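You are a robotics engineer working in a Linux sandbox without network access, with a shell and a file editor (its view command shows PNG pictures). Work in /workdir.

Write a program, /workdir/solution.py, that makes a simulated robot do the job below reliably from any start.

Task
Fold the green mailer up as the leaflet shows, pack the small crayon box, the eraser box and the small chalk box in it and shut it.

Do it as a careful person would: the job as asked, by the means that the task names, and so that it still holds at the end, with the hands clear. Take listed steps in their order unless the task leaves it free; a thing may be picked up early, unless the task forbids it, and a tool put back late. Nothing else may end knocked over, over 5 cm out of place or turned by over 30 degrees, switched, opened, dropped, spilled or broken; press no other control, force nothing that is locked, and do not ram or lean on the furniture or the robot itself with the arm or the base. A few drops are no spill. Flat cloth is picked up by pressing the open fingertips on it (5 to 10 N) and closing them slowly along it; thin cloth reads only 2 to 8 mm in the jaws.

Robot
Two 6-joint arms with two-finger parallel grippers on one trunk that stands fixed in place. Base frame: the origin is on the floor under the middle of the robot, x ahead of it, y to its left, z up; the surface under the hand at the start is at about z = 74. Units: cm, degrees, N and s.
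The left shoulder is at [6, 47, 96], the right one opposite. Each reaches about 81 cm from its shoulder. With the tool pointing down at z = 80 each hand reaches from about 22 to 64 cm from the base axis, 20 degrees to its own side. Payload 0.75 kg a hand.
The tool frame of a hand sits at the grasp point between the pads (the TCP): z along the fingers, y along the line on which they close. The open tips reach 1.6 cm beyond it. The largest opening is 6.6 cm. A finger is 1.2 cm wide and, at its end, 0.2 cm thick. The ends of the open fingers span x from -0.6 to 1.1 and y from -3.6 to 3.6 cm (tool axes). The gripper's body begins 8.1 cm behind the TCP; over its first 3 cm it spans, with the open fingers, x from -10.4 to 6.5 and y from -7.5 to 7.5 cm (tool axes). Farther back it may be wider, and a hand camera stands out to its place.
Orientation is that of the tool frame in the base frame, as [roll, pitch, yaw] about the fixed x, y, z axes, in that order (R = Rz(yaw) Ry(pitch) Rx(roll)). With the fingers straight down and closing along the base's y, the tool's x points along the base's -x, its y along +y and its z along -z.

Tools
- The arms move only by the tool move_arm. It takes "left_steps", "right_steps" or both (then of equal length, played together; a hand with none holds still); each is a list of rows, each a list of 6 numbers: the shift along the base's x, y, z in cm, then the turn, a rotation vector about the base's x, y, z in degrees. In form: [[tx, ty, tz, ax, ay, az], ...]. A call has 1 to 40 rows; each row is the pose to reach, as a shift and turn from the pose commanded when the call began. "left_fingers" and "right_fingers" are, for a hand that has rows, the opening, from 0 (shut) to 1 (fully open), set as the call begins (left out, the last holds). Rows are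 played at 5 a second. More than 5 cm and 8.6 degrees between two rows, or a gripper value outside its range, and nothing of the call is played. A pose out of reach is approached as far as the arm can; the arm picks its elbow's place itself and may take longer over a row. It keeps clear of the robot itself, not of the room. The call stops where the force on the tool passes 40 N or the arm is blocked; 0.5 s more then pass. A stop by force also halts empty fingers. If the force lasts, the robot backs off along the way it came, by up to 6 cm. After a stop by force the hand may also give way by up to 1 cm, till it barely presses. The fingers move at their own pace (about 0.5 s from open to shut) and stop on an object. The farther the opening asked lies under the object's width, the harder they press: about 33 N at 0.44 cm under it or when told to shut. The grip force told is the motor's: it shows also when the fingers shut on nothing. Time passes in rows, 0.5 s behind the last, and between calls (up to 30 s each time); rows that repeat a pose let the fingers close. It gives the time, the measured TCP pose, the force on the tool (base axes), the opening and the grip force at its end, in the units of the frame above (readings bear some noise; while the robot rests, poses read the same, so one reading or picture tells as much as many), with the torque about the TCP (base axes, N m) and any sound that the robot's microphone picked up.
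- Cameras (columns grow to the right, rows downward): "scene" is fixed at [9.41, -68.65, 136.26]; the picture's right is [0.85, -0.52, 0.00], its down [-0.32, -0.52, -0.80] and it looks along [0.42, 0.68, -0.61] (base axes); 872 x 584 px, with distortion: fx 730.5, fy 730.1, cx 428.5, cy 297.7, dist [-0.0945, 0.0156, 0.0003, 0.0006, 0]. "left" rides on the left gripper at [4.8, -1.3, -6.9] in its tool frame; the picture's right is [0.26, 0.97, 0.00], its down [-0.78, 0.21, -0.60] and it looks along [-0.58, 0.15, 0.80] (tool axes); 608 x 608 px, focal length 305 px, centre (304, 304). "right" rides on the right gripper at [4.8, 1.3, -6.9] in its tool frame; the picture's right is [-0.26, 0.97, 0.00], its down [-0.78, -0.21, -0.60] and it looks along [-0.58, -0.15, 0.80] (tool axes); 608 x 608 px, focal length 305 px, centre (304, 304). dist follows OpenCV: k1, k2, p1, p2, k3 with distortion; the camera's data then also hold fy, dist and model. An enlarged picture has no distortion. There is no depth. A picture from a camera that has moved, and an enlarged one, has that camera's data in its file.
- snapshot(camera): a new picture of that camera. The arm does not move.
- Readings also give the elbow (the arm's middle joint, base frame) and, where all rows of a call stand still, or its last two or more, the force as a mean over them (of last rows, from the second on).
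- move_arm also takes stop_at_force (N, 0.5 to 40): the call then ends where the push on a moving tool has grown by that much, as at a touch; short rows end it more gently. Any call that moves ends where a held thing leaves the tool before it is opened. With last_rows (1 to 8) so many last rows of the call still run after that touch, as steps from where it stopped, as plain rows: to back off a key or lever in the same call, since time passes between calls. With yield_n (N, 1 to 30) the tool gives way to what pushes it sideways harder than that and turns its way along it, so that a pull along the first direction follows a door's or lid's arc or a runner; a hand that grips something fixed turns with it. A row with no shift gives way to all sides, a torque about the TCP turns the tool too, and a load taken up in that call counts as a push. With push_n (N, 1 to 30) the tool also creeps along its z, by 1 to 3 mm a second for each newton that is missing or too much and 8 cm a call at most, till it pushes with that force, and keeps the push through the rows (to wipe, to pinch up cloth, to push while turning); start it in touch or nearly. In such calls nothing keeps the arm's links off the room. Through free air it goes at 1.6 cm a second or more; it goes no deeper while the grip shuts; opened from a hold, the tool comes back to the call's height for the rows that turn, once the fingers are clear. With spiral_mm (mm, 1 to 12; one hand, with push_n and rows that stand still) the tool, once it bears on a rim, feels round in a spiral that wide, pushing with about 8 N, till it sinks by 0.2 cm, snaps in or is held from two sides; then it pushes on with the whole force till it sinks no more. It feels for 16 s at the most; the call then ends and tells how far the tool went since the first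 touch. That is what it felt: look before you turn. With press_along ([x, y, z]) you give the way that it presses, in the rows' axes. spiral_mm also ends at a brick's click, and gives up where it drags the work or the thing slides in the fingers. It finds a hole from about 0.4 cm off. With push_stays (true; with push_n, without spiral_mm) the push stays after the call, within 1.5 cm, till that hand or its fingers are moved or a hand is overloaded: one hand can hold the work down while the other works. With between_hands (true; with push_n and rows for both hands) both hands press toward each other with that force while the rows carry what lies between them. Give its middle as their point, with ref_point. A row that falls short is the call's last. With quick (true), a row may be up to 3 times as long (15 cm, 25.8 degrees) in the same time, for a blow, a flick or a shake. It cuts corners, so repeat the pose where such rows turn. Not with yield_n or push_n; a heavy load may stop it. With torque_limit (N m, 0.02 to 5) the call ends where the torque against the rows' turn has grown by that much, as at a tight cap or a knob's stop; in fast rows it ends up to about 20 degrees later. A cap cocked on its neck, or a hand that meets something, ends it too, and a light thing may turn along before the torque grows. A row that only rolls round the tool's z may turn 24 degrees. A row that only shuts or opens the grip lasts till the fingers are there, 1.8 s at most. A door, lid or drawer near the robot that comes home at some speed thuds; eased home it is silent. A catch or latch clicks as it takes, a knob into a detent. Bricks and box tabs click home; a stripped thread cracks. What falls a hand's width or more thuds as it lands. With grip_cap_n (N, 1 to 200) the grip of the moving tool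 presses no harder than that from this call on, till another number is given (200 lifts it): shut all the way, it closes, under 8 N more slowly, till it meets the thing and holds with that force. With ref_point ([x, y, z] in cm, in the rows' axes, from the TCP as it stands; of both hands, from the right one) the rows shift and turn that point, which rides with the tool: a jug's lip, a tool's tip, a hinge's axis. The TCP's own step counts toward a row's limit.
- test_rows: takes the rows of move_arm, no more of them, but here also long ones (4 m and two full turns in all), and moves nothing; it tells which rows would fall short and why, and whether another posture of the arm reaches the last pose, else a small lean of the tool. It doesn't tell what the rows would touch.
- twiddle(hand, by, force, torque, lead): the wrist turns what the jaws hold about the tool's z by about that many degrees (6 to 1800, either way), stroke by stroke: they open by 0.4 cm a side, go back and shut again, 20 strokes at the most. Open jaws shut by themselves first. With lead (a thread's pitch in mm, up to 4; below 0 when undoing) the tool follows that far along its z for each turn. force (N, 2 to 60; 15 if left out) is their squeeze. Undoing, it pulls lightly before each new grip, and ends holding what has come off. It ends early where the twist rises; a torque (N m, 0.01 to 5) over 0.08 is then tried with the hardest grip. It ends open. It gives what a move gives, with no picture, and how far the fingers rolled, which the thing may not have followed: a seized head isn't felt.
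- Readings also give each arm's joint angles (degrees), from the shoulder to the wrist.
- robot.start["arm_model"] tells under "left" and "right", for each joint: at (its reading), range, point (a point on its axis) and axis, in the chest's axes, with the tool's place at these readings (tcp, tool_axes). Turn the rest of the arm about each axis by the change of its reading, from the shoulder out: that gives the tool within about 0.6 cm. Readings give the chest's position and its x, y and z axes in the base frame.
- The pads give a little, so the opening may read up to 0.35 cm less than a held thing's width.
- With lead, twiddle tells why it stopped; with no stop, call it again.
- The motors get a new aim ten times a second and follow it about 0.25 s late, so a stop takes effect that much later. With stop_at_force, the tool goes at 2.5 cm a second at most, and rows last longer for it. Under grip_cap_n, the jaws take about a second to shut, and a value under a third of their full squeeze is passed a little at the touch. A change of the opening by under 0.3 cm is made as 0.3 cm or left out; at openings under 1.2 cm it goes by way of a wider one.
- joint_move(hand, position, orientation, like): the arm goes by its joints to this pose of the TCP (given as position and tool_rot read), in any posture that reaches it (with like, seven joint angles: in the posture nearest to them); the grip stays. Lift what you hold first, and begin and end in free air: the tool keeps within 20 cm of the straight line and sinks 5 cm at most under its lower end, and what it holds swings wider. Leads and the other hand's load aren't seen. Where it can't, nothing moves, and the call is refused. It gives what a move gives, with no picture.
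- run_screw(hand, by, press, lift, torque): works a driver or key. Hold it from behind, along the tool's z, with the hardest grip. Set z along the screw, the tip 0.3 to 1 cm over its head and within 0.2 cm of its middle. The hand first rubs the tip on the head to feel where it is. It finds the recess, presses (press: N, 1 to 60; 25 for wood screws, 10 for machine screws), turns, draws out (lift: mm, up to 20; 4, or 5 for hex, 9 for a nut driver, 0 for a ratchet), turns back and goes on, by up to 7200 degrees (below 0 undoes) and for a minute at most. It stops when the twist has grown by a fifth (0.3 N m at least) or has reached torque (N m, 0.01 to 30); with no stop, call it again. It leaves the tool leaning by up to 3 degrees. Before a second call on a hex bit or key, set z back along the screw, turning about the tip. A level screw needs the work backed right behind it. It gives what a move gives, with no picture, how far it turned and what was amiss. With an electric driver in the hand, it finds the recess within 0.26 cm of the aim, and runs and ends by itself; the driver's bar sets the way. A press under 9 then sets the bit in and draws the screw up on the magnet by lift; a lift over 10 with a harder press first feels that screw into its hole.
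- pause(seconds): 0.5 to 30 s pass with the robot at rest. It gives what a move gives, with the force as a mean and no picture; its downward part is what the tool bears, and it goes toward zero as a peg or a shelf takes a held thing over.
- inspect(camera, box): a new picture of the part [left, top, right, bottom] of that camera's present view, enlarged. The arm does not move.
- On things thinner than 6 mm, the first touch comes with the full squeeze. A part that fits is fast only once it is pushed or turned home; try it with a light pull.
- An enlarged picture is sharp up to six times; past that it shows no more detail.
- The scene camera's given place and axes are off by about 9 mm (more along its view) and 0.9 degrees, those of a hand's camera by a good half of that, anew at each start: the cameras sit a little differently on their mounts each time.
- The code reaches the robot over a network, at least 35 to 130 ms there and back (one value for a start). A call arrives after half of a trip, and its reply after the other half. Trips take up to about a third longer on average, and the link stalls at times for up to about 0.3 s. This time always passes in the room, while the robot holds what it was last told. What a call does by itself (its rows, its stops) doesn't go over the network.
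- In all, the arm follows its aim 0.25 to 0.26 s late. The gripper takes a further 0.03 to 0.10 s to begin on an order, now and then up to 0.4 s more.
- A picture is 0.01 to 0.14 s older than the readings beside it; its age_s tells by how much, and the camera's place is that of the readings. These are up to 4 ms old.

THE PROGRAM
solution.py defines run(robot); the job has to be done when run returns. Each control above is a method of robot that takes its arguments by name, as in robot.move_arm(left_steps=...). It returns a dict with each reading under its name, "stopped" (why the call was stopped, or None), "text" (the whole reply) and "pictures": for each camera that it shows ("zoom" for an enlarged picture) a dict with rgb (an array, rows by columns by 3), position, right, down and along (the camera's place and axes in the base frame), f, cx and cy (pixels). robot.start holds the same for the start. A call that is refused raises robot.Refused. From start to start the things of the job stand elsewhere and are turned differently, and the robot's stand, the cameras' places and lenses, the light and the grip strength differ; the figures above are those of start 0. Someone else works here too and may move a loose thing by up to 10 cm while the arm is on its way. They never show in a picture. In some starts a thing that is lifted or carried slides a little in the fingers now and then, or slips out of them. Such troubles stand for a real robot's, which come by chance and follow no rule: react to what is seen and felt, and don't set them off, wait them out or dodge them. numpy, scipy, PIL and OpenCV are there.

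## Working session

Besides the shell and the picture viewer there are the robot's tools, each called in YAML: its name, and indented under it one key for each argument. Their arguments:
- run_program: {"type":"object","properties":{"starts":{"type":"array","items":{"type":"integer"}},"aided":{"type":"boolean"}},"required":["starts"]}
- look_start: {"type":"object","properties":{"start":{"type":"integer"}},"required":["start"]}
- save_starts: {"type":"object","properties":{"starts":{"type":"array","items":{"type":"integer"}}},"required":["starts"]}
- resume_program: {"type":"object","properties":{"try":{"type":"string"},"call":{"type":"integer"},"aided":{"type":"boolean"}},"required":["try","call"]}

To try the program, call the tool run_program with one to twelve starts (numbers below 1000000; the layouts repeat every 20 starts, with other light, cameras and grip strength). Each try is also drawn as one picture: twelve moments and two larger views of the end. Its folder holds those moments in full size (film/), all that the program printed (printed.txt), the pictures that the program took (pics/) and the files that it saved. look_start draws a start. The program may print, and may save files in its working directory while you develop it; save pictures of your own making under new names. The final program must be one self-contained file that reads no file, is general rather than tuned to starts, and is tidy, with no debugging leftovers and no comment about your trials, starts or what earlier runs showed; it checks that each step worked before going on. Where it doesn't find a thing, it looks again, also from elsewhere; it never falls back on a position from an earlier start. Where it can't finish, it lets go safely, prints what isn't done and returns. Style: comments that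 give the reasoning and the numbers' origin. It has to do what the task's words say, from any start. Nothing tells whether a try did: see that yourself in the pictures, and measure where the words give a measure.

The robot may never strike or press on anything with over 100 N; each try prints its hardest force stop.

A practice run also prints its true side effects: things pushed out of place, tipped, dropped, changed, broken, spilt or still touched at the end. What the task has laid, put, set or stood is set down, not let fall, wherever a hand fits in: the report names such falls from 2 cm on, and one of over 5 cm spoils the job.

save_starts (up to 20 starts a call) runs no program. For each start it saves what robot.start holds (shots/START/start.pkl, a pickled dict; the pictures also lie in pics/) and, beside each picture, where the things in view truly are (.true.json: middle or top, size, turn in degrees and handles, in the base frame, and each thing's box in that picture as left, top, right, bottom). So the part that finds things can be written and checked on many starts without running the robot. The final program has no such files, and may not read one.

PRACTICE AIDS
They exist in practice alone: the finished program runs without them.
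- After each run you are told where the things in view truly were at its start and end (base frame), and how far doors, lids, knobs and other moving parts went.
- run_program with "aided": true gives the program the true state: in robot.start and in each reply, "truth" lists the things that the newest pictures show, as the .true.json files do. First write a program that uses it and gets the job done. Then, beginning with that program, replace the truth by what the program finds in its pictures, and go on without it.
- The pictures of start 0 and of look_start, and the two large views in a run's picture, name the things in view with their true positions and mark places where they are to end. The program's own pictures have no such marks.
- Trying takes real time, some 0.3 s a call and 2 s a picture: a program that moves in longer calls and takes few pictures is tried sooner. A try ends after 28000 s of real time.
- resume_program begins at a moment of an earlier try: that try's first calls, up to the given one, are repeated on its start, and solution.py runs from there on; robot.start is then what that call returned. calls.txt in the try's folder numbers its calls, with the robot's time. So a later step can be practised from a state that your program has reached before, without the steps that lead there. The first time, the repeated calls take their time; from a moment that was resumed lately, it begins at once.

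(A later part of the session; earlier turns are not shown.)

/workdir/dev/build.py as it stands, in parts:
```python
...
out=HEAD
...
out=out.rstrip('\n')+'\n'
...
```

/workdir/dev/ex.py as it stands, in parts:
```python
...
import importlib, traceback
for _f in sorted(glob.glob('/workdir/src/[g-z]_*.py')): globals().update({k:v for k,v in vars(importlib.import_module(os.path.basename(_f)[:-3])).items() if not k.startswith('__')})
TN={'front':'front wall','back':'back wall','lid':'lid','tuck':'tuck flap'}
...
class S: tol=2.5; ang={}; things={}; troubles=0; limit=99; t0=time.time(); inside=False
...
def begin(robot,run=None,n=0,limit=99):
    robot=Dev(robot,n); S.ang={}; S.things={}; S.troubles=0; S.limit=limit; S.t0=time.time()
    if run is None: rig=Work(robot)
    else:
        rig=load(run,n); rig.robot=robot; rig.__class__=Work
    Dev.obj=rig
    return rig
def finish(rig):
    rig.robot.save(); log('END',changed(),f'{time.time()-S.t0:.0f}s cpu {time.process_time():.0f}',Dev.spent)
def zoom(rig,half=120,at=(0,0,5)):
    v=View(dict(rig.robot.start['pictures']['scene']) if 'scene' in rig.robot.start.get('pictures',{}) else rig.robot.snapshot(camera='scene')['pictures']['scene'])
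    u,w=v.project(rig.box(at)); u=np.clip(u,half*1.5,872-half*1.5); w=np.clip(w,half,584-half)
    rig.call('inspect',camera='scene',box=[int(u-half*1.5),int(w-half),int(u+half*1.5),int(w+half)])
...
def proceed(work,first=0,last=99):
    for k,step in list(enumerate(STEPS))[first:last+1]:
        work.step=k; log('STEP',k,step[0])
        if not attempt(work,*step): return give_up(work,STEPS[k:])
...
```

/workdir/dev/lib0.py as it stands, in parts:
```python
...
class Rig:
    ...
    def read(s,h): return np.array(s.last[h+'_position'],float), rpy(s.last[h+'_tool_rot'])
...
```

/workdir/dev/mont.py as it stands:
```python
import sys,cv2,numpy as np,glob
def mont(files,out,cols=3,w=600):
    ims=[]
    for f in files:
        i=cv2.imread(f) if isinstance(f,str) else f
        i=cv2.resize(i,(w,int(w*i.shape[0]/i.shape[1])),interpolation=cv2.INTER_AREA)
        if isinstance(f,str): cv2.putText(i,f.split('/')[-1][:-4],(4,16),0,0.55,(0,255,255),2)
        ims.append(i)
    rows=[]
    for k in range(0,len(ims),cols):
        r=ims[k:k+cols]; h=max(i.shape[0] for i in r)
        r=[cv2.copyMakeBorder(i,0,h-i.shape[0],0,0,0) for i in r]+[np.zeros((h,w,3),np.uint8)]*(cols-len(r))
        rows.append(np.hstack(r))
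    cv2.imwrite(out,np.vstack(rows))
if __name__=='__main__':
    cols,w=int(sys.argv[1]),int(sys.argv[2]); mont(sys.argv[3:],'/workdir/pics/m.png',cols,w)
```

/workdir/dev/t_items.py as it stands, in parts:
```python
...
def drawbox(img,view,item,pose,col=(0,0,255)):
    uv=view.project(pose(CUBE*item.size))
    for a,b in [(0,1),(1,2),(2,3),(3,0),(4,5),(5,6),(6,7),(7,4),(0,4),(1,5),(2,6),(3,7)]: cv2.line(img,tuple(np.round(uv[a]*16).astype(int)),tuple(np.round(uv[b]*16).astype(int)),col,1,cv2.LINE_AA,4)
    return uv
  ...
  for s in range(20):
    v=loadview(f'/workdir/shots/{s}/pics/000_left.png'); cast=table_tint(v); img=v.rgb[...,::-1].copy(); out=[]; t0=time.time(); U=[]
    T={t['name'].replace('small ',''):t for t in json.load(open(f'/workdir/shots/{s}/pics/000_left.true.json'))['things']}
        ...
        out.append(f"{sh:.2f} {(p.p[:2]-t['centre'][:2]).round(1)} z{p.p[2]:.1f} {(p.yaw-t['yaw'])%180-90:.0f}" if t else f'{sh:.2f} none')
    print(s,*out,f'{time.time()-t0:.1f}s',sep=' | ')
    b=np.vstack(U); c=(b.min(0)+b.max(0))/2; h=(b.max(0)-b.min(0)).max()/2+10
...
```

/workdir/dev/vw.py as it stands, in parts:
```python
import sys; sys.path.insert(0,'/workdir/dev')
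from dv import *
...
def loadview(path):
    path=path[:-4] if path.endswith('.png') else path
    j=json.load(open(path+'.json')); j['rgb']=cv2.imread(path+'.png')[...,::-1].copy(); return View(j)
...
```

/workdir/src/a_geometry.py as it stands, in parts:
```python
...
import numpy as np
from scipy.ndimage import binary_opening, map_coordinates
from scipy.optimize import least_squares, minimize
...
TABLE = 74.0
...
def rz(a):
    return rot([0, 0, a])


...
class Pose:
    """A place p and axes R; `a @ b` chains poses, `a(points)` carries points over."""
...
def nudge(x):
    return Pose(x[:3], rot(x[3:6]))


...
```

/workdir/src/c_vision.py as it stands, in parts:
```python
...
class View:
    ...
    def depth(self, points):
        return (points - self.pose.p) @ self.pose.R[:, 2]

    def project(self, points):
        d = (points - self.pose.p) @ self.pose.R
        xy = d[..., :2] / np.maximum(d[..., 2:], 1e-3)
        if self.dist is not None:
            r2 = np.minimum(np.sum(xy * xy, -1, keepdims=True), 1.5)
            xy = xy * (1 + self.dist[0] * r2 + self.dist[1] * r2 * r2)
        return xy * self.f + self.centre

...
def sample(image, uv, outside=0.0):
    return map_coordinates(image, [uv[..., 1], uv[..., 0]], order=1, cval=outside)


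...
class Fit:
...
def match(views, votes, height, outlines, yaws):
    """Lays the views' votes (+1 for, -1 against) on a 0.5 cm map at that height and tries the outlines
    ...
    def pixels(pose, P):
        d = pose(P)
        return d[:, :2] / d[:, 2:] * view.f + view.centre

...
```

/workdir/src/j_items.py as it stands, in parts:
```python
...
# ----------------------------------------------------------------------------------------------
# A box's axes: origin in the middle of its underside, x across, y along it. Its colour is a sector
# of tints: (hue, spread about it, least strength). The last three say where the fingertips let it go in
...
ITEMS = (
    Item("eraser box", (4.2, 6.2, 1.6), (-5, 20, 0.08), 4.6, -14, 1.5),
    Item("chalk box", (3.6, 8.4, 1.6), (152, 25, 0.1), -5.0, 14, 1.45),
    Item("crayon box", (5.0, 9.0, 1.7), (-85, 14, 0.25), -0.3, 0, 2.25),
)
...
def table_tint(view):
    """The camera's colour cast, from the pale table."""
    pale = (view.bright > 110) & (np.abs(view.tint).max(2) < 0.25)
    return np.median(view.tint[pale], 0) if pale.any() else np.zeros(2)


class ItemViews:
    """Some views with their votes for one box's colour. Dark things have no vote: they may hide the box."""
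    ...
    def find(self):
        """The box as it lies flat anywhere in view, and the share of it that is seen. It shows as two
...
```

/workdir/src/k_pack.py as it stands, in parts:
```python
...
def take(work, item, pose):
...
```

View /workdir/pics/m.png

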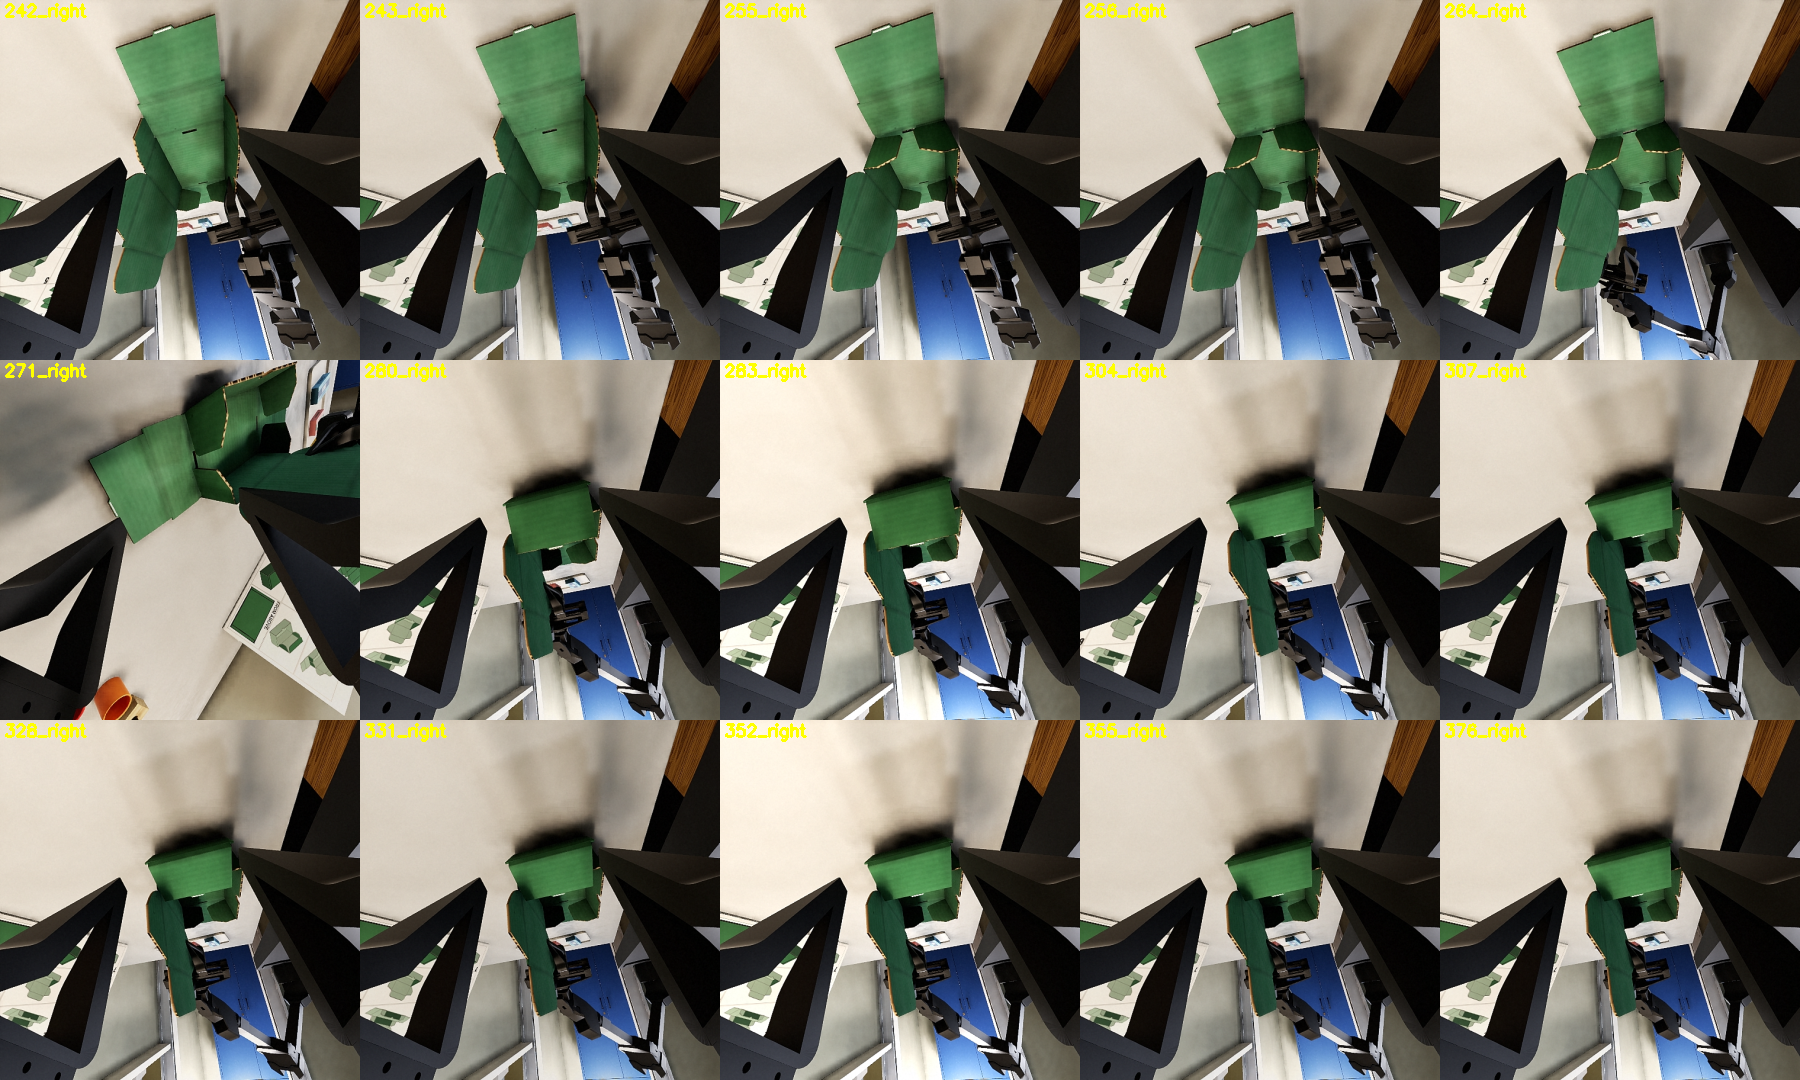

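```bash
cd /workdir; cp -r src old/src_115; cat dev/vw.py | head -20; grep -h "END" runs/109_start2*/log.txt | tail -3 | cut -c1-200; python3 - <<'E'
import sys; sys.path[:0]=['/workdir/dev','/workdir/src']
from vw import *
from j_items import *
import glob
for s in range(0,20,2):
    v=loadview(f'/workdir/shots/{s}/pics/000_left.png'); cast=table_tint(v); out=[]
    for it in ITEMS:
        p,sh=ItemViews(it,[v],cast).find()
        if sh<0.6: out.append('-'); continue
        x,y=np.meshgrid(np.linspace(-.2,.2,15)*it.size[0],np.linspace(-.47,.47,60)*it.size[1])
        uv=v.project(p(np.dstack([x,y,0*x+it.size[2]]))).reshape(-1,2)
        t=np.c_[sample(v.tint[...,0],uv),sample(v.tint[...,1],uv)]-cast; n=np.hypot(*t.T); b=sample(v.bright,uv); k=n>0.12
        h=np.degrees(np.arctan2(t[k,1],t[k,0]))%360
        out.append(f"cover {k.mean():.2f} hue {np.percentile(h,(10,50,90)).round()} n {np.median(n[k]):.2f} b {np.median(b[k]):.0f}")
    print(s,*out,sep=' | ')
E
```

```text
import sys; sys.path.insert(0,'/workdir/dev')
from dv import *
from f_survey import *
import json
def loadview(path):
    path=path[:-4] if path.endswith('.png') else path
    j=json.load(open(path+'.json')); j['rgb']=cv2.imread(path+'.png')[...,::-1].copy(); return View(j)
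def overlay(view,pose,angles,k=1,col=(0,0,255),img=None):
    if img is None: img=cv2.resize(view.rgb[...,::-1].copy(),None,fx=k,fy=k,interpolation=cv2.INTER_CUBIC)
    poses={n:pose@p for n,p in folded(angles).items()}
    S=edge_samples(0.2); P=np.zeros((len(S),3))
    for i,n in enumerate(NAMES):
        m=S[:,0]==i; P[m]=poses[n](np.c_[S[m,1:3],np.zeros(m.sum())])
    vis=(ray_hits(poses,view.pose.p,P-view.pose.p).min(1)>0.99)&view.shows(P)
    for u,v in view.project(P[vis]): cv2.circle(img,(int(round((u+.5)*k-.5)),int(round((v+.5)*k-.5))),1 if k>1 else 0,col,-1)
    return img
[552] END  1923s cpu 44 {'move_arm': array([ 371.  , 1617.09]), 'snapshot': array([175.  , 217.25]), 'pause': array([ 5.  , 41.97]), 'inspect': array([1.  , 2.28])}
[635] END  2114s cpu 59 {'move_arm': array([ 423.  , 1766.52]), 'snapshot': array([206.  , 252.25]), 'pause': array([ 5.  , 36.65]), 'inspect': array([1.  , 1.74])}
[571] END  1838s cpu 46 {'move_arm': array([ 380.  , 1524.98]), 'snapshot': array([185.  , 226.66]), 'pause': array([ 5.  , 37.94]), 'inspect': array([1.  , 2.24])}
0 | cover 0.50 hue [190. 198. 209.] n 0.39 b 106 | cover 0.79 hue [133. 137. 148.] n 0.49 b 95 | cover 0.76 hue [37. 52. 62.] n 0.49 b 138
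2 | cover 0.49 hue [196. 200. 214.] n 0.29 b 105 | cover 0.78 hue [135. 138. 151.] n 0.56 b 102 | cover 0.73 hue [ 32.  53. 282.] n 0.47 b 133
4 | cover 0.32 hue [  3. 197. 355.] n 0.26 b 132 | cover 0.76 hue [119. 131. 148.] n 0.36 b 79 | cover 0.52 hue [ 47.  57. 290.] n 0.77 b 114
6 | cover 0.29 hue [  3. 202. 357.] n 0.25 b 97 | cover 0.79 hue [134. 138. 152.] n 0.54 b 75 | cover 0.75 hue [ 44.  60. 303.] n 0.35 b 155
8 | cover 0.20 hue [195. 198. 217.] n 0.51 b 104 | cover 0.75 hue [130. 136. 160.] n 0.40 b 118 | cover 0.48 hue [ 48.  54. 284.] n 0.66 b 133
10 | cover 0.25 hue [  5. 200. 352.] n 0.36 b 102 | cover 0.78 hue [128. 133. 149.] n 0.42 b 94 | cover 0.64 hue [ 44.  60. 293.] n 0.41 b 161
12 | cover 0.22 hue [197. 203. 355.] n 0.39 b 108 | cover 0.76 hue [137. 146. 157.] n 0.46 b 117 | cover 0.64 hue [ 51.  54. 335.] n 0.55 b 135
14 | cover 0.32 hue [197. 343. 359.] n 0.19 b 173 | cover 0.82 hue [145. 151. 157.] n 0.44 b 132 | cover 0.50 hue [ 47.  56. 294.] n 0.61 b 133
16 | cover 0.31 hue [  3. 203. 349.] n 0.22 b 137 | cover 0.85 hue [132. 143. 150.] n 0.50 b 97 | cover 0.51 hue [ 40.  53. 312.] n 0.58 b 99
18 | cover 0.23 hue [192. 202. 356.] n 0.26 b 100 | cover 0.75 hue [133. 137. 151.] n 0.46 b 69 | cover 0.59 hue [ 45.  58. 304.] n 0.45 b 154
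```

```bash
cd /workdir; python3 - <<'E'
p='src/j_items.py'; s=open(p).read()
a=s.index("# A box's axes"); 
new='''# A box's axes: origin in the middle of its underside, x across, y along it. Its colour, and that of the dark
# band printed along its top, is a sector of tints: (hue, spread about it, least strength). The last three say
# where the fingertips let it go in the mailer: at which x, rolled by how much (so that the outer finger's back
# clears the side wall), and how high. No finger fits beside the middle box, so it is let go as it enters
# between the others.

Item = namedtuple("Item", "name size colour band x roll height")

ITEMS = (
    Item("eraser box", (4.2, 6.2, 1.6), (-5, 20, 0.08), (202, 20, 0.09), 4.6, -14, 1.5),
    Item("chalk box", (3.6, 8.4, 1.6), (152, 25, 0.1), (140, 20, 0.2), -5.0, 14, 1.45),
    Item("crayon box", (5.0, 9.0, 1.7), (-85, 14, 0.25), (55, 20, 0.15), -0.3, 0, 2.25),
)

CUBE = np.array([(x, y, z) for z in (0, 1) for x, y in ((-0.5, -0.5), (0.5, -0.5), (0.5, 0.5), (-0.5, 0.5))])
BAND = CUBE[4:] * (0.48, 1, 1)
TRAY_FLOOR = TABLE + 0.4


def table_tint(view):
    """The camera's colour cast, from the pale table."""
    pale = (view.bright > 110) & (np.abs(view.tint).max(2) < 0.25)
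    return np.median(view.tint[pale], 0) if pale.any() else np.zeros(2)


def within(tint, hue, spread, least):
    along, across = np.moveaxis(tint @ rz(hue)[:2, :2], 2, 0)
    return (along > least) & (np.abs(across) < 0.02 + along * np.tan(np.radians(spread)))


class ItemViews:
    """Some views with their votes for one box's colour. Dark things have no vote: they may hide the box.
    Strong light burns the pale colour of a box's top out to white; then the box is told by its band."""

    def __init__(self, item, views, cast, darkest=45):
        self.item, self.views = item, views
        self.votes, self.on_pale, self.printed, self.burnt = [], [], [], []
        for view in views:
            # Where the picture is burnt out, it has no cast either.
            tint = view.tint - cast * (view.rgb.min(2, keepdims=True) < 245)
            own = within(tint, *item.colour) & (view.bright > darkest)
            self.votes.append(np.where(own, 1.0, -1.0 * (view.bright > 75)))
            self.on_pale.append(np.where(own | (np.linalg.norm(tint, axis=2) < 0.12), self.votes[-1], 0))
            self.printed.append(within(tint, *item.band) & (view.bright > darkest) & (view.bright < 225))
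            self.burnt.append(~own & (view.rgb.min(2) > 215))

    def shares(self, pose):
        """For each view, the shares of the box's silhouette (less the band) that vote for it, that vote against
        it and that are burnt out; the share of the band that has its colour; and the silhouette's size in pixels."""
        body, band, out = pose(CUBE * self.item.size), pose(BAND * self.item.size), []
        for view, vote, printed, burnt in zip(self.views, self.votes, self.printed, self.burnt):
            if view.depth(body).min() < 1.5:
                continue
            hull, strip = (cv2.convexHull(np.round(view.project(P) * 16).astype(np.int32)) for P in (body, band))
            mask = np.zeros(vote.shape, np.uint8)
            cv2.fillConvexPoly(mask, hull, 1, shift=4)
            cv2.fillConvexPoly(mask, strip, 2, shift=4)
            plain, band_area = mask == 1, cv2.contourArea(strip) / 256
            inside, area = vote[plain], cv2.contourArea(hull) / 256 - band_area + 1
            out.append((np.sum(inside > 0) / area, np.sum(inside < 0) / area, burnt[plain].sum() / area,
                        printed[mask == 2].sum() / (band_area + 1), area))
        return np.array(out or [(0, 0, 0, 0, 1)]).T

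    def settle(self, pose, spread, by_band):
        free = np.flatnonzero(spread)
        sizes = self.shares(pose)[-1].mean()

        def moved(x):
            return pose @ nudge(np.eye(6)[free].T @ (x * np.take(spread, free)))

        def cost(x):
            pro, contra, burnt, printed, area = self.shares(moved(x))
            return 0.01 * x @ x - (pro - contra + by_band * (burnt + 2 * printed - 0.3)) @ area / sizes

        x = np.zeros(len(free))
        for size in (1, -0.5, 0.2):
            simplex = np.vstack([x, x + size * np.eye(len(x))])
            x = minimize(cost, x, method="Nelder-Mead", options=dict(initial_simplex=simplex, xatol=0.02, fatol=0.002)).x
        pro, _, burnt, printed, _ = self.shares(moved(x))
        # White letters leave at least 0.3 of a band in its colour.
        return moved(x), np.max(pro + by_band * burnt * np.minimum(printed / 0.3, 1))

    def fit(self, pose, spread):
        """The pose near `pose` that takes in most votes, and the share of the box that is then seen. `spread`
        gives the likely shifts and turns in the box's own axes; going that far costs 1 % of the silhouette."""
        seen = self.settle(pose, spread, by_band=False)
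        if seen[1] > 0.7 or self.shares(seen[0])[2].max() < 0.2:
            return seen
        return max(seen, self.settle(pose, spread, by_band=True), key=lambda k: k[1])

    def find(self):
        """The box as it lies flat anywhere in view, and the share of it that is seen. It shows as two stripes
        of its colour on the pale tray or table, which tells it from the gloss on the wooden floor, or as its band."""
        stripes = [CUBE[:4, :2] * (0.3, 1) + (x, 0) for x in (-0.35, 0.35)]
        bands = [np.where(binary_closing(printed, np.ones((9, 9))), 1, np.minimum(votes, 0))
                 for printed, votes in zip(self.printed, self.on_pale)]
        best = (Pose(), 0.0)
        for votes, outlines in ((self.on_pale, stripes), (bands, [BAND[:, :2]])):
            outlines = [outline * self.item.size[:2] for outline in outlines]
            pose, share = match(self.views, votes, TRAY_FLOOR + 1.3, outlines, range(0, 180, 10))
            if best[1] <= 0.7 and share >= 0.2:
                best = max(best, self.fit(Pose((*pose.p[:2], TRAY_FLOOR), pose.R), (1, 1, 0.2, 0, 0, 10)), key=lambda k: k[1])
        return best
'''
open(p,'w').write(s[:a]+new)
E
grep -n "import" src/a_geometry.py; grep -n "class Pose" -A6 src/a_geometry.py
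sed -i 's/import binary_opening/import binary_closing, binary_opening/' src/a_geometry.py
cat > dev/t_burnt.py <<'E'
from t_items import *
import sys
tiles=[]
for f in sys.argv[1:]:
    v=loadview(f); cast=table_tint(v); img=v.rgb[...,::-1].copy(); out=[]; t0=time.time()
    for it in ITEMS:
        p,sh=ItemViews(it,[v],cast).find()
        if sh>0.3: drawbox(img,v,it,p,(0,0,255) if sh>0.6 else (255,0,255))
        out.append(f"{sh:.2f} {p.p.round(1)} {p.yaw%180:.0f}")
    print(f[-25:],*out,f'{time.time()-t0:.1f}s',sep=' | '); tiles.append(img[:400])
from mont import mont
mont(tiles,'/workdir/pics/m.png',3,608)
E
P=/workdir/runs/115_start307/pics; dev/py /workdir/dev/t_burnt.py $P/{392,394,396,398,400,402}_left.png
```

```text
1:import re
2:from collections import namedtuple
3:from contextlib import suppress
4:from copy import copy
5:from itertools import product
7:import cv2
8:import numpy as np
9:from scipy.ndimage import binary_opening, map_coordinates
10:from scipy.optimize import least_squares, minimize
68:class Pose:
69-    """A place p and axes R; `a @ b` chains poses, `a(points)` carries points over."""
70-
71-    def __init__(self, p=(0, 0, 0), R=None):
72-        self.p = np.array(p, float)
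73-        self.R = np.eye(3) if R is None else R
74-
tart307/pics/392_left.png | 0.94 [36.1 26.8 74.5] 107 | 1.00 [38.  19.1 74.4] 106 | 0.94 [34.1 35.8 74.5] 108 | 0.8s
tart307/pics/394_left.png | 0.27 [77.7 14.3 74.5] 41 | 0.00 [0. 0. 0.] 0 | 0.44 [33.3 36.5 74.4] 108 | 0.5s
tart307/pics/396_left.png | 0.96 [35.1 26.9 74.5] 107 | 0.80 [36.6 19.2 74.5] 106 | 1.00 [32.7 35.2 74.5] 106 | 0.7s
tart307/pics/398_left.png | 0.19 [83.9 15.3 74.3] 47 | 0.56 [39.1 19.2 74.4] 108 | 0.00 [0. 0. 0.] 0 | 0.7s
tart307/pics/400_left.png | 0.24 [79.4 16.1 74.4] 53 | 0.93 [38.6 19.8 74.4] 107 | 0.00 [0. 0. 0.] 0 | 0.6s
tart307/pics/402_left.png | 0.00 [0. 0. 0.] 0 | 0.00 [0. 0. 0.] 0 | 0.00 [0. 0. 0.] 0 | 0.2s
```

View /workdir/pics/m.png

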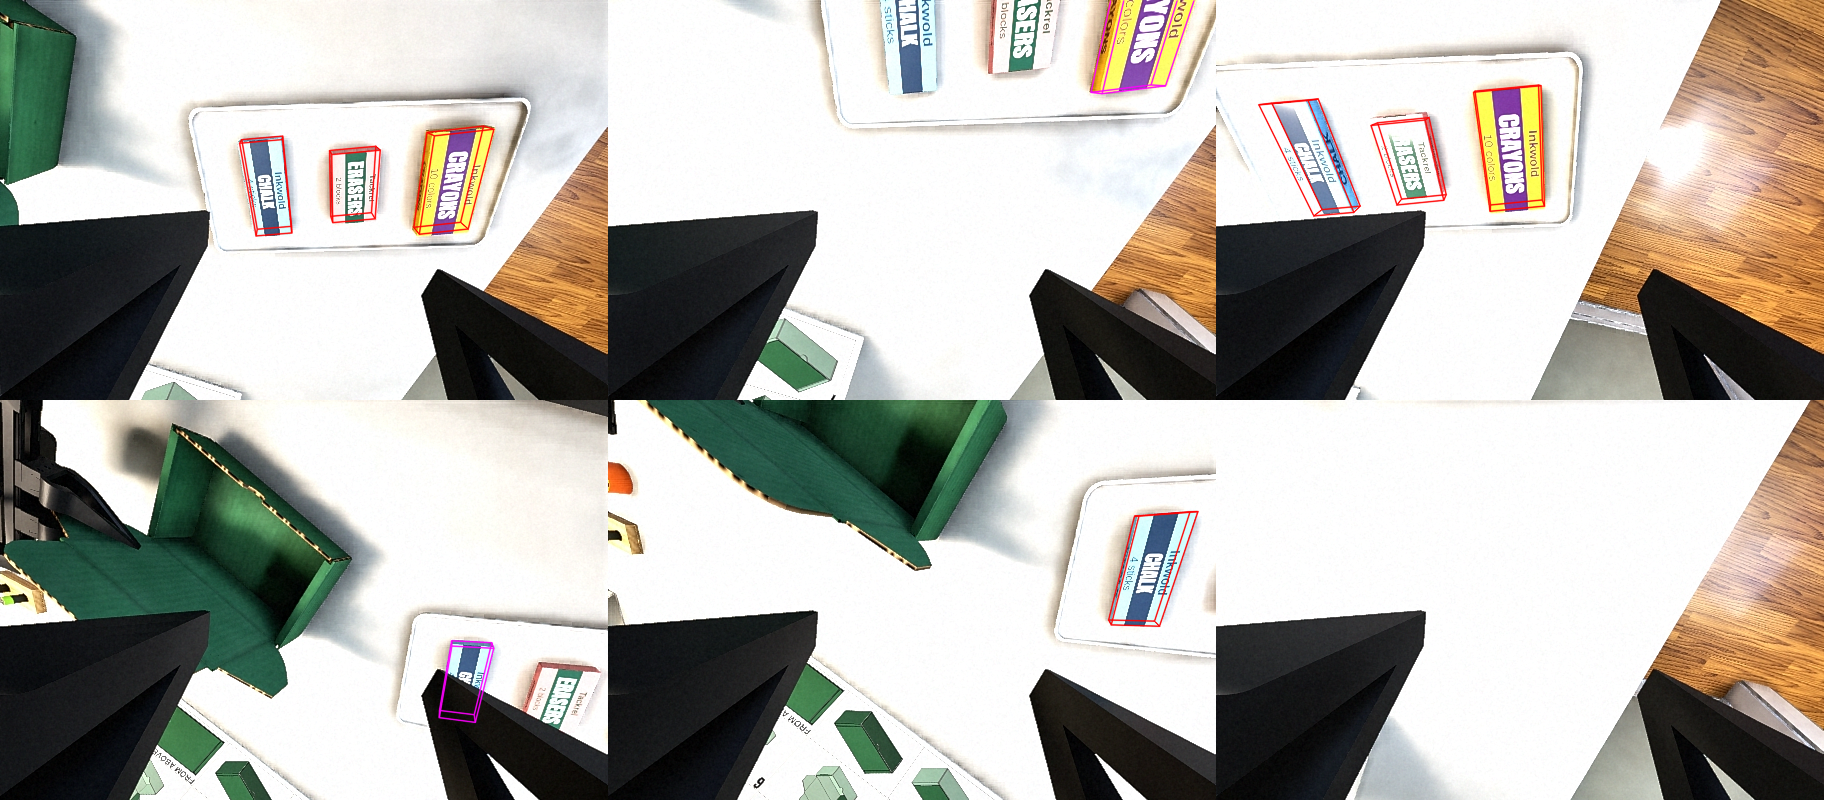

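```bash
cd /workdir; cat > solution.py <<'E'
import sys; sys.path.insert(0,'/workdir/dev')
from ex import *
def run(robot):
    work=begin(robot,limit=2)
    def stop():
        S.troubles+=1
        if S.troubles>S.limit or work.step in (5,6): raise SystemExit('stop')
    builtins.stop_here=stop
    try: proceed(work,0,9)
    except SystemExit: pass
    zoom(work,80); finish(work)
E
```

```text
(no output)
```

run_program:
  starts: [307,317]
  aided: true

```text
start 307: the program ran to its end; ended at 788 s after 421 calls; force stops 0; side effects: kit mailer lid is still touched; picture: runs/116_start307/film.png
truly, at the start (base frame, cm): green mailer middle [29.5, -10.8, 74.1], turned -86.0 degrees; small crayon box middle [32.8, 33.5, 75.2], turned 20.0 degrees; green mailer inside top [29.9, -10.7, 74.3], turned -86.0 degrees; eraser box middle [35.3, 25.3, 75.2], turned 20.0 degrees; small chalk box middle [37.7, 17.7, 75.2], turned 20.0 degrees; green mailer back wall middle [37.6, -10.3, 74.1], turned to -0.0 degrees (shut 90.0, open 0.0); green mailer left back ear middle [36.7, 0.9, 74.1], turned to 0.0 degrees (shut 90.0, open 0.0); green mailer lid middle [45.4, -9.8, 74.1], turned to -0.0 degrees (shut 90.0, open 0.0); green mailer left outer wall middle [28.8, 1.5, 74.1], turned to -0.0 degrees (shut 90.0, open 0.0); green mailer front wall middle [21.5, -11.3, 74.1], turned to 0.0 degrees (shut 90.0, open 0.0); green mailer right back ear middle [38.1, -21.5, 74.1], turned to 0.0 degrees (shut 90.0, open 0.0); green mailer right outer wall middle [30.3, -23.0, 74.1], turned to -0.0 degrees (shut 90.0, open 0.0); green mailer left lid wing middle [44.8, 0.5, 74.1], turned to 0.0 degrees (shut 90.0, open 0.0); green mailer left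 wall top middle [28.6, 4.7, 74.1], turned to -0.0 degrees (shut 90.0, open 0.0); green mailer left front ear middle [20.9, 0.0, 74.1], turned to -0.0 degrees (shut 90.0, open 0.0); green mailer right lid wing middle [46.1, -20.1, 74.1], turned to 0.0 degrees (shut 90.0, open 0.0)
truly, at the end (base frame, cm): green mailer middle [33.4, -8.4, 74.1], turned -108.0 degrees; small crayon box middle [33.8, -8.3, 75.1], turned -17.0 degrees; green mailer inside top [33.8, -8.5, 74.3], turned -108.0 degrees; eraser box middle [32.1, -13.2, 75.1], turned -18.0 degrees; small chalk box middle [35.2, -3.8, 75.1], turned -18.0 degrees; green mailer right lid wing middle [35.0, -19.7, 85.0], turned to 0.1 degrees (shut 90.0, open 0.0); green mailer right wall top middle [30.6, -17.0, 79.9], turned to 93.8 degrees (shut 90.0, open 0.0); green mailer right inner wall middle [30.7, -16.6, 77.1], turned to 85.5 degrees (shut 90.0, open 0.0); green mailer right outer wall middle [30.5, -17.3, 77.1], turned to 89.5 degrees (shut 90.0, open 0.0); green mailer lid middle [38.1, -9.9, 84.9], turned to 1.2 degrees (shut 90.0, open 0.0); green mailer back wall middle [38.3, -9.9, 77.1], turned to 90.4 degrees (shut 90.0, open 0.0); green mailer tuck flap middle [37.9, -9.8, 92.5], turned to -0.8 degrees (shut 90.0, open 0.0); green mailer left wall top middle [36.1, 0.2, 79.9], turned to 93.9 degrees (shut 90.0, open 0.0); green mailer left lid wing middle [41.2, 0.0, 85.0], turned to 0.1 degrees (shut 90.0, open 0.0); green mailer left front ear middle [33.3, 1.1, 76.9], turned to 89.4 degrees (shut 90.0, open 0.0); green mailer left outer wall middle [36.2, 0.5, 77.1], turned to 89.5 degrees (shut 90.0, open 0.0)
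truly, parts that move: green mailer back wall turns from 90 (shut) to 0 (open) degrees: -0 at the start, -0.3 to 138.9 on the way, 90.4 at the end; green mailer left back ear turns from 90 (shut) to 0 (open) degrees: 0 at the start, -1.1 to 134.2 on the way, 89.4 at the end; green mailer lid turns from 90 (shut) to 0 (open) degrees: -0 at the start, -0.1 to 4 on the way, 1.2 at the end; green mailer left outer wall turns from 90 (shut) to 0 (open) degrees: -0 at the start, -0.1 to 90.5 on the way, 89.5 at the end; green mailer front wall turns from 90 (shut) to 0 (open) degrees: 0 at the start, 0 to 142.5 on the way, 89.7 at the end; green mailer right back ear turns from 90 (shut) to 0 (open) degrees: 0 at the start, -21.6 to 135.6 on the way, 89.4 at the end; green mailer right outer wall turns from 90 (shut) to 0 (open) degrees: -0 at the start, -0.1 to 90.5 on the way, 89.5 at the end; green mailer left lid wing turns from 90 (shut) to 0 (open) degrees: 0 at the start, 0 to 0.2 on the way, 0.1 at the end
Trouble at 'pack the chalk box': the chalk box is not where it was

start 317: the program ran to its end; ended at 754 s after 401 calls; force stops 0; side effects: kit mailer lid is still touched; kit mailer right dust is still touched; picture: runs/116_start317/film.png
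truly, at the start (base frame, cm): green mailer middle [37.8, -14.5, 74.1], turned -95.0 degrees; small crayon box middle [51.7, 22.6, 75.2], turned -80.0 degrees; green mailer inside top [38.2, -14.5, 74.3], turned -95.0 degrees; eraser box middle [43.1, 21.5, 75.2], turned -80.0 degrees; small chalk box middle [35.2, 20.5, 75.2], turned -80.0 degrees; green mailer back wall middle [45.9, -15.2, 74.1], turned to -0.0 degrees (shut 90.0, open 0.0); supply tray middle [43.1, 21.5, 74.5], turned -83.0 degrees; green mailer front wall middle [29.8, -13.7, 74.1], turned to 0.0 degrees (shut 90.0, open 0.0); green mailer right outer wall middle [36.7, -26.7, 74.1], turned to -0.0 degrees (shut 90.0, open 0.0); green mailer right back ear middle [44.7, -26.3, 74.1], turned to 0.0 degrees (shut 90.0, open 0.0); green mailer right front ear middle [28.9, -24.9, 74.1], turned to -0.0 degrees (shut 90.0, open 0.0); green mailer right wall top middle [36.4, -29.9, 74.1], turned to -0.0 degrees (shut 90.0, open 0.0); green mailer left outer wall middle [38.9, -2.2, 74.1], turned to -0.0 degrees (shut 90.0, open 0.0); green mailer left back ear middle [46.7, -4.0, 74.1], turned to 0.0 degrees (shut 90.0, open 0.0); green mailer lid middle [53.7, -15.9, 74.1], turned to -0.0 degrees (shut 90.0, open 0.0); green mailer left front ear middle [30.9, -2.6, 74.1], turned to -0.0 degrees (shut 90.0, open 0.0)
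truly, at the end (base frame, cm): green mailer middle [33.7, -8.7, 74.1], turned -107.0 degrees; small crayon box middle [34.0, -8.4, 75.1], turned -16.0 degrees; green mailer inside top [34.1, -8.9, 74.3], turned -107.0 degrees; eraser box middle [32.7, -13.7, 75.1], turned -17.0 degrees; small chalk box middle [35.6, -3.7, 75.1], turned -17.0 degrees; green mailer right lid wing middle [35.4, -20.0, 85.0], turned to 0.1 degrees (shut 90.0, open 0.0); green mailer right wall top middle [31.1, -17.4, 79.9], turned to 93.4 degrees (shut 90.0, open 0.0); green mailer right inner wall middle [31.2, -17.0, 77.1], turned to 85.9 degrees (shut 90.0, open 0.0); green mailer right outer wall middle [31.0, -17.7, 77.1], turned to 89.5 degrees (shut 90.0, open 0.0); green mailer lid middle [38.4, -10.1, 84.9], turned to 1.8 degrees (shut 90.0, open 0.0); green mailer right front ear middle [28.3, -16.5, 76.9], turned to 89.4 degrees (shut 90.0, open 0.0); green mailer back wall middle [38.6, -10.2, 77.1], turned to 90.8 degrees (shut 90.0, open 0.0); green mailer tuck flap middle [38.1, -10.1, 92.5], turned to -1.5 degrees (shut 90.0, open 0.0); green mailer left wall top middle [36.3, -0.1, 79.9], turned to 93.9 degrees (shut 90.0, open 0.0); green mailer left lid wing middle [41.3, -0.3, 85.0], turned to 0.2 degrees (shut 90.0, open 0.0); green mailer left front ear middle [33.5, 0.7, 76.9], turned to 89.4 degrees (shut 90.0, open 0.0)
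truly, parts that move: green mailer back wall turns from 90 (shut) to 0 (open) degrees: -0 at the start, -0.1 to 139.3 on the way, 90.8 at the end; green mailer front wall turns from 90 (shut) to 0 (open) degrees: 0 at the start, 0 to 143 on the way, 89.7 at the end; green mailer right outer wall turns from 90 (shut) to 0 (open) degrees: -0 at the start, -0 to 90.5 on the way, 89.5 at the end; green mailer right back ear turns from 90 (shut) to 0 (open) degrees: 0 at the start, -21.6 to 133.2 on the way, 89.4 at the end; green mailer right front ear turns from 90 (shut) to 0 (open) degrees: -0 at the start, -13.8 to 150.7 on the way, 89.4 at the end; green mailer right wall top turns from 90 (shut) to 0 (open) degrees: -0 at the start, -0 to 96.7 on the way, 93.4 at the end; green mailer left outer wall turns from 90 (shut) to 0 (open) degrees: -0 at the start, -0 to 90.5 on the way, 89.5 at the end; green mailer left back ear turns from 90 (shut) to 0 (open) degrees: 0 at the start, -1.1 to 131.5 on the way, 89.4 at the end
```

```bash
cd /workdir; ls runs | tail -2; dev/lg 210 116 317 | awk '/STEP 4/{f=1} f' | head -90
```

```text
116_start307
116_start317
[212] STEP 4 fold the right ears in
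[213] let_go:120 r e[-0.3 0 0.2] F[-1 1 1] w0.17 front=88
[214] open_and_leave:108 r e[-0.2 -0.1 0] F[1 0 -1] w3.48 front=84
[220] LOOK hold:129 3 634 0.97 moved [-0.2 0] 0 off [-0.56 -0.22] -0.4 {'front': (87, 84)}
[222] shut_on_card:113 l e[0.1 0.1 0.1] F[7 5 0] w0.17 front=87 mailer(34.7,-19.5,74.1,-96,0)
[223] hold:139 l e[0.2 0.2 0.9] F[4 4 2] w0.17 front=84
[224] hold:146 l e[0 1.1 0.8] F[-7 -2 4] w0.17 mailer(34.6,-20.1,74.2,-88,0)
[227] LOOK fold_ears:44 2 469 0.98 moved [0 0.2] 0 off [-0.55 -0.15] -0.8 {'back': (73, 73)}
[228] ear earBR 0.00 0.09
[228] ear earFR 0.00 0.22
[230] fold_ears:48 r e[0.2 0 -0.2] F[1 2 -3] w0.0 earBR=130
[231] fold_ears:50 r e[0.1 0 -0.2] F[1 1 -3] w0.0 earBR=133
[232] fold_ears:51 earBR=77
[234] fold_ears:48 r e[0.1 -0.1 -0.1] F[1 4 -3] w0.0 earFR=151 mailer(34.6,-20.1,74.1,-86,0)
[235] fold_ears:50 r e[-0.2 0.2 0.1] F[1 2 -2] w0.0 earFR=146
[236] fold_ears:51 earFR=84
[239] LOOK fold_ears:56 2 498 0.98 moved [0.2 -0.3] 1 off [-0.6 -0.22] -0.6 {}
[240] ear earBR 75.00 0.30
[240] ear earFR 84.00 0.30
[240] STEP 5 roll the right side wall
[241] let_go:120 l e[0.1 0 0.3] F[8 2 -2] w0.17 front=88
[242] open_and_leave:108 l e[0.1 -0.1 0.2] F[0 1 -2] w3.48 front=84
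[248] LOOK hold:129 3 862 0.97 moved [-0.1 0] 0 off [-0.52 -0.2] -0.4 {}
[250] shut_on_card:113 l e[0.1 -0.1 0] F[-4 -3 2] w0.2 
[251] hold:139 l e[0.1 0.3 0.7] F[5 4 -1] w0.2 back=89
[252] hold:146 l e[0.2 0.1 0.7] F[-5 -4 4] w0.2 lid=4 mailer(33.4,-20.4,74.3,-92,1)
[255] LOOK raise_flap:82 2 514 0.93 moved [0.3 -0.1] 0 off [-0.62 -0.28] -0.5 {}
[256] raise_flap:85 l e[0 0.1 0.3] F[5 4 -4] w0.2 | r e[0 0.1 0] F[-1 -3 2] w6.61 outerL=9 mailer(33.3,-20.0,75.6,-92,9)
[257] raise_flap:86 r e[-0.1 0 0] F[-1 1 2] w6.61 
[258] raise_flap:87 l e[0.1 0.2 0.7] F[-6 -4 5] w0.2 | r e[0 0 -0.2] F[1 2 -4] w6.61 outerR=16 topR=8 innerR=7 mailer(33.4,-20.3,74.3,-92,1)
[259] raise_flap:88 r e[-0.2 0.3 0.2] F[2 0 5] w6.58 earFR=90 earBR=90 outerR=90 topR=88 innerR=10
[260] raise_flap:89 r e[-0.2 0.3 0.2] F[-2 0 4] w6.55 topR=92
[261] raise_flap:90 outerL=1 outerR=49 topR=52 innerR=2
[264] LOOK raise_flap:93 2 493 0.94 moved [-0.2 -0.1] -1 off [-0.65 -0.17] -0.3 {'topR': (49, 52), 'innerR': (6, 2)}
[267] LOOK fold_side:194 2 493 0.95 moved [0 0] 0 off [-0.63 -0.19] -0.2 {'topR': (47, 52), 'innerR': (8, 2)}
[269] lay_over:115 r e[-0.3 0.1 0.3] F[-2 -2 7] w6.61 outerR=81 topR=83 innerR=25
[270] roll_flap:161 r e[-0.3 0.2 0.3] F[2 -1 4] w3.92 outerR=89 topR=94 innerR=49
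[271] roll_flap:162 r e[-0.1 0.3 0.2] F[4 -1 6] w2.67 topR=97 innerR=63
[272] clamp:134 r e[0.1 0.3 0.4] F[3 -3 18] w0.87 topR=74 innerR=106
[273] NOTE heard: click
[273] draw_down:146 r e[0.1 0.3 0.5] F[2 -2 15] w0.93 front=87 topR=80 innerR=100
[274] roll_flap:165 r e[0 0.1 0] F[0 0 -3] w3.13 
[278] LOOK fold_side:198 2 576 0.98 [564, 563] moved [0 0.2] 0 off [-0.64 -0.21] -0.2 {'front': (91, 88)}
[280] press_home:176 r e[-0.2 0.3 0.5] F[4 -3 13] w0.0 topR=94 innerR=85
[281] STEP 6 roll the left side wall
[282] open_and_leave:108 l e[0.1 0.1 0.1] F[2 2 -3] w3.48 
[288] LOOK hold:129 3 829 0.94 moved [-0.1 -0.1] 0 off [-0.72 -0.15] -0.1 {'topR': (87, 94), 'innerR': (92, 85)}
[290] shut_on_card:113 r e[0 0.2 0.1] F[1 0 3] w0.2 lid=1
[291] hold:139 r e[0 0.4 0.4] F[2 3 6] w0.2 
[294] LOOK raise_flap:82 2 474 0.90 moved [-0.1 0.3] 0 off [-0.53 -0.16] -0.5 {'topR': (85, 94), 'innerR': (93, 85)}
[295] raise_flap:85 r e[-0.1 0.2 -0.1] F[-1 -3 2] w0.2 | l e[0.1 0 0.1] F[1 0 2] w6.58 mailer(33.4,-20.4,75.5,-93,8)
[296] raise_flap:86 l e[0 0.1 0.1] F[-4 -4 1] w6.58 
[297] raise_flap:87 r e[0 0.3 0.4] F[4 0 4] w0.2 | l e[0 0 -0.2] F[0 1 -5] w6.61 lid=4 outerL=15 topL=9 innerL=8 mailer(33.4,-20.3,74.3,-93,1)
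[298] raise_flap:88 l e[0 0.4 0.6] F[-5 -3 4] w6.58 earFL=90 earBL=90 outerL=90 topL=80
[299] raise_flap:89 l e[0.1 0.3 0.5] F[1 1 4] w6.55 topL=94
[300] raise_flap:90 outerL=50 topL=53 innerL=2
[303] LOOK raise_flap:93 2 493 0.98 moved [0.1 -0.2] 0 off [-0.61 -0.24] -0.6 {'innerL': (5, 2), 'topR': (83, 94), 'innerR': (93, 85)}
[304] hold:146 r e[0 0.4 0.5] F[4 -3 5] w0.2 mailer(35.6,-9.8,74.2,-90,0)
[307] LOOK fold_side:194 2 507 0.98 moved [0 0.1] 0 off [-0.55 -0.24] -0.7 {'innerL': (5, 2), 'topR': (81, 94), 'innerR': (94, 85)}
[309] lay_over:115 l e[0.1 0 0.5] F[-1 -1 6] w6.58 outerL=81 topL=93 innerL=13
[310] roll_flap:161 l e[0.2 0.1 0.6] F[-6 -3 4] w3.92 outerL=90 topL=100 innerL=40 mailer(35.6,-9.4,74.1,-90,0)
[311] roll_flap:162 l e[0 0.1 0.4] F[-6 -2 3] w2.67 innerL=60
[312] clamp:134 l e[0.1 0.3 1] F[3 2 5] w0.87 topL=68 innerL=112 mailer(36.0,-10.0,74.1,-90,0)
[313] NOTE heard: click
[313] draw_down:146 l e[0.1 0.3 1.6] F[-5 -4 17] w0.9 topL=80 innerL=100
[314] roll_flap:165 l e[-0.2 0.2 -0.1] F[7 4 -2] w3.1 
[318] LOOK fold_side:198 2 578 0.98 [553, 568] moved [-0.1 0.2] 1 off [-0.52 -0.25] -0.2 {'front': (93, 89), 'topR': (80, 94), 'innerR': (94, 86)}
[320] press_home:176 l e[0.5 0.2 1.2] F[-8 -4 12] w0.0 topL=94 innerL=85
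[321] STEP 7 pack the eraser box
[322] hold:146 r e[-0.2 0.5 0.4] F[-1 3 2] w0.2 mailer(34.1,-8.7,74.2,-106,1)
[325] LOOK pack:243 2 605 0.99 moved [0.1 0] 0 off [-0.62 -0.29] -0.3 {'topR': (79, 94), 'innerR': (95, 86)}
[327] seek eraser box [42.74 21.17 74.47] 9.88 0.99
[329] pick 3.50 [0.01 -0.16 0.01] -0.99 1.01 off [-0.4 -0.17 0.07] -1.1
[329] gaps 3.30 3.50
[331] pick 0 [0.03 0.01 -0.09] 0.35 1.01 off [-0.42 -0.19 -0.01] -0.8
[333] pick 0 [-0.12 0.11 -0.15] 0.67 0.95 off [-0.29 -0.28 -0.16] -0.1
[335] pick:110 l e[0 -0.2 -0.2] F[0 0 2] w4.12 
[336] take:210 eraser(43.0,21.4,81.2,-80,0)
[337] swing_to:28
[338] in hand [0 0.14 0.05] [0.05 0.03 0.15] 1.00
[339] lay_in:169 eraser(32.9,-13.3,82.8,-16,16)
[340] lay_in:171 l e[-0.1 0.1 -0.1] F[-5 -5 1] w4.12 eraser(33.2,-13.3,78.5,-16,14)
[341] set_down:142 l e[0.2 -0.2 0.1] F[-6 -7 3] w4.12 lid=1
[342] set_down:143 l e[0.3 -0.2 0] F[7 4 -3] w4.12
[343] set_down:145 l e[0.2 -0.2 0] F[8 4 -3] w4.61
[348] inside [('eraser box', 1465, array([2.4, 6.9])), ('chalk box', 0, 0), ('crayon box', 0, 0)]
[348] STEP 8 pack the chalk box
[351] LOOK pack:243 2 610 0.99 moved [0.1 -0.2] 0 off [-0.51 -0.2] -0.2 {'topR': (78, 94), 'innerR': (95, 86)}
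[353] seek chalk box [34.93 20.37 74.26] 9.64 0.95
[355] pick 3.50 [0.14 0.14 -0.09] -0.31 0.91 off [-0.38 -0.29 -0.23] -0.7
```

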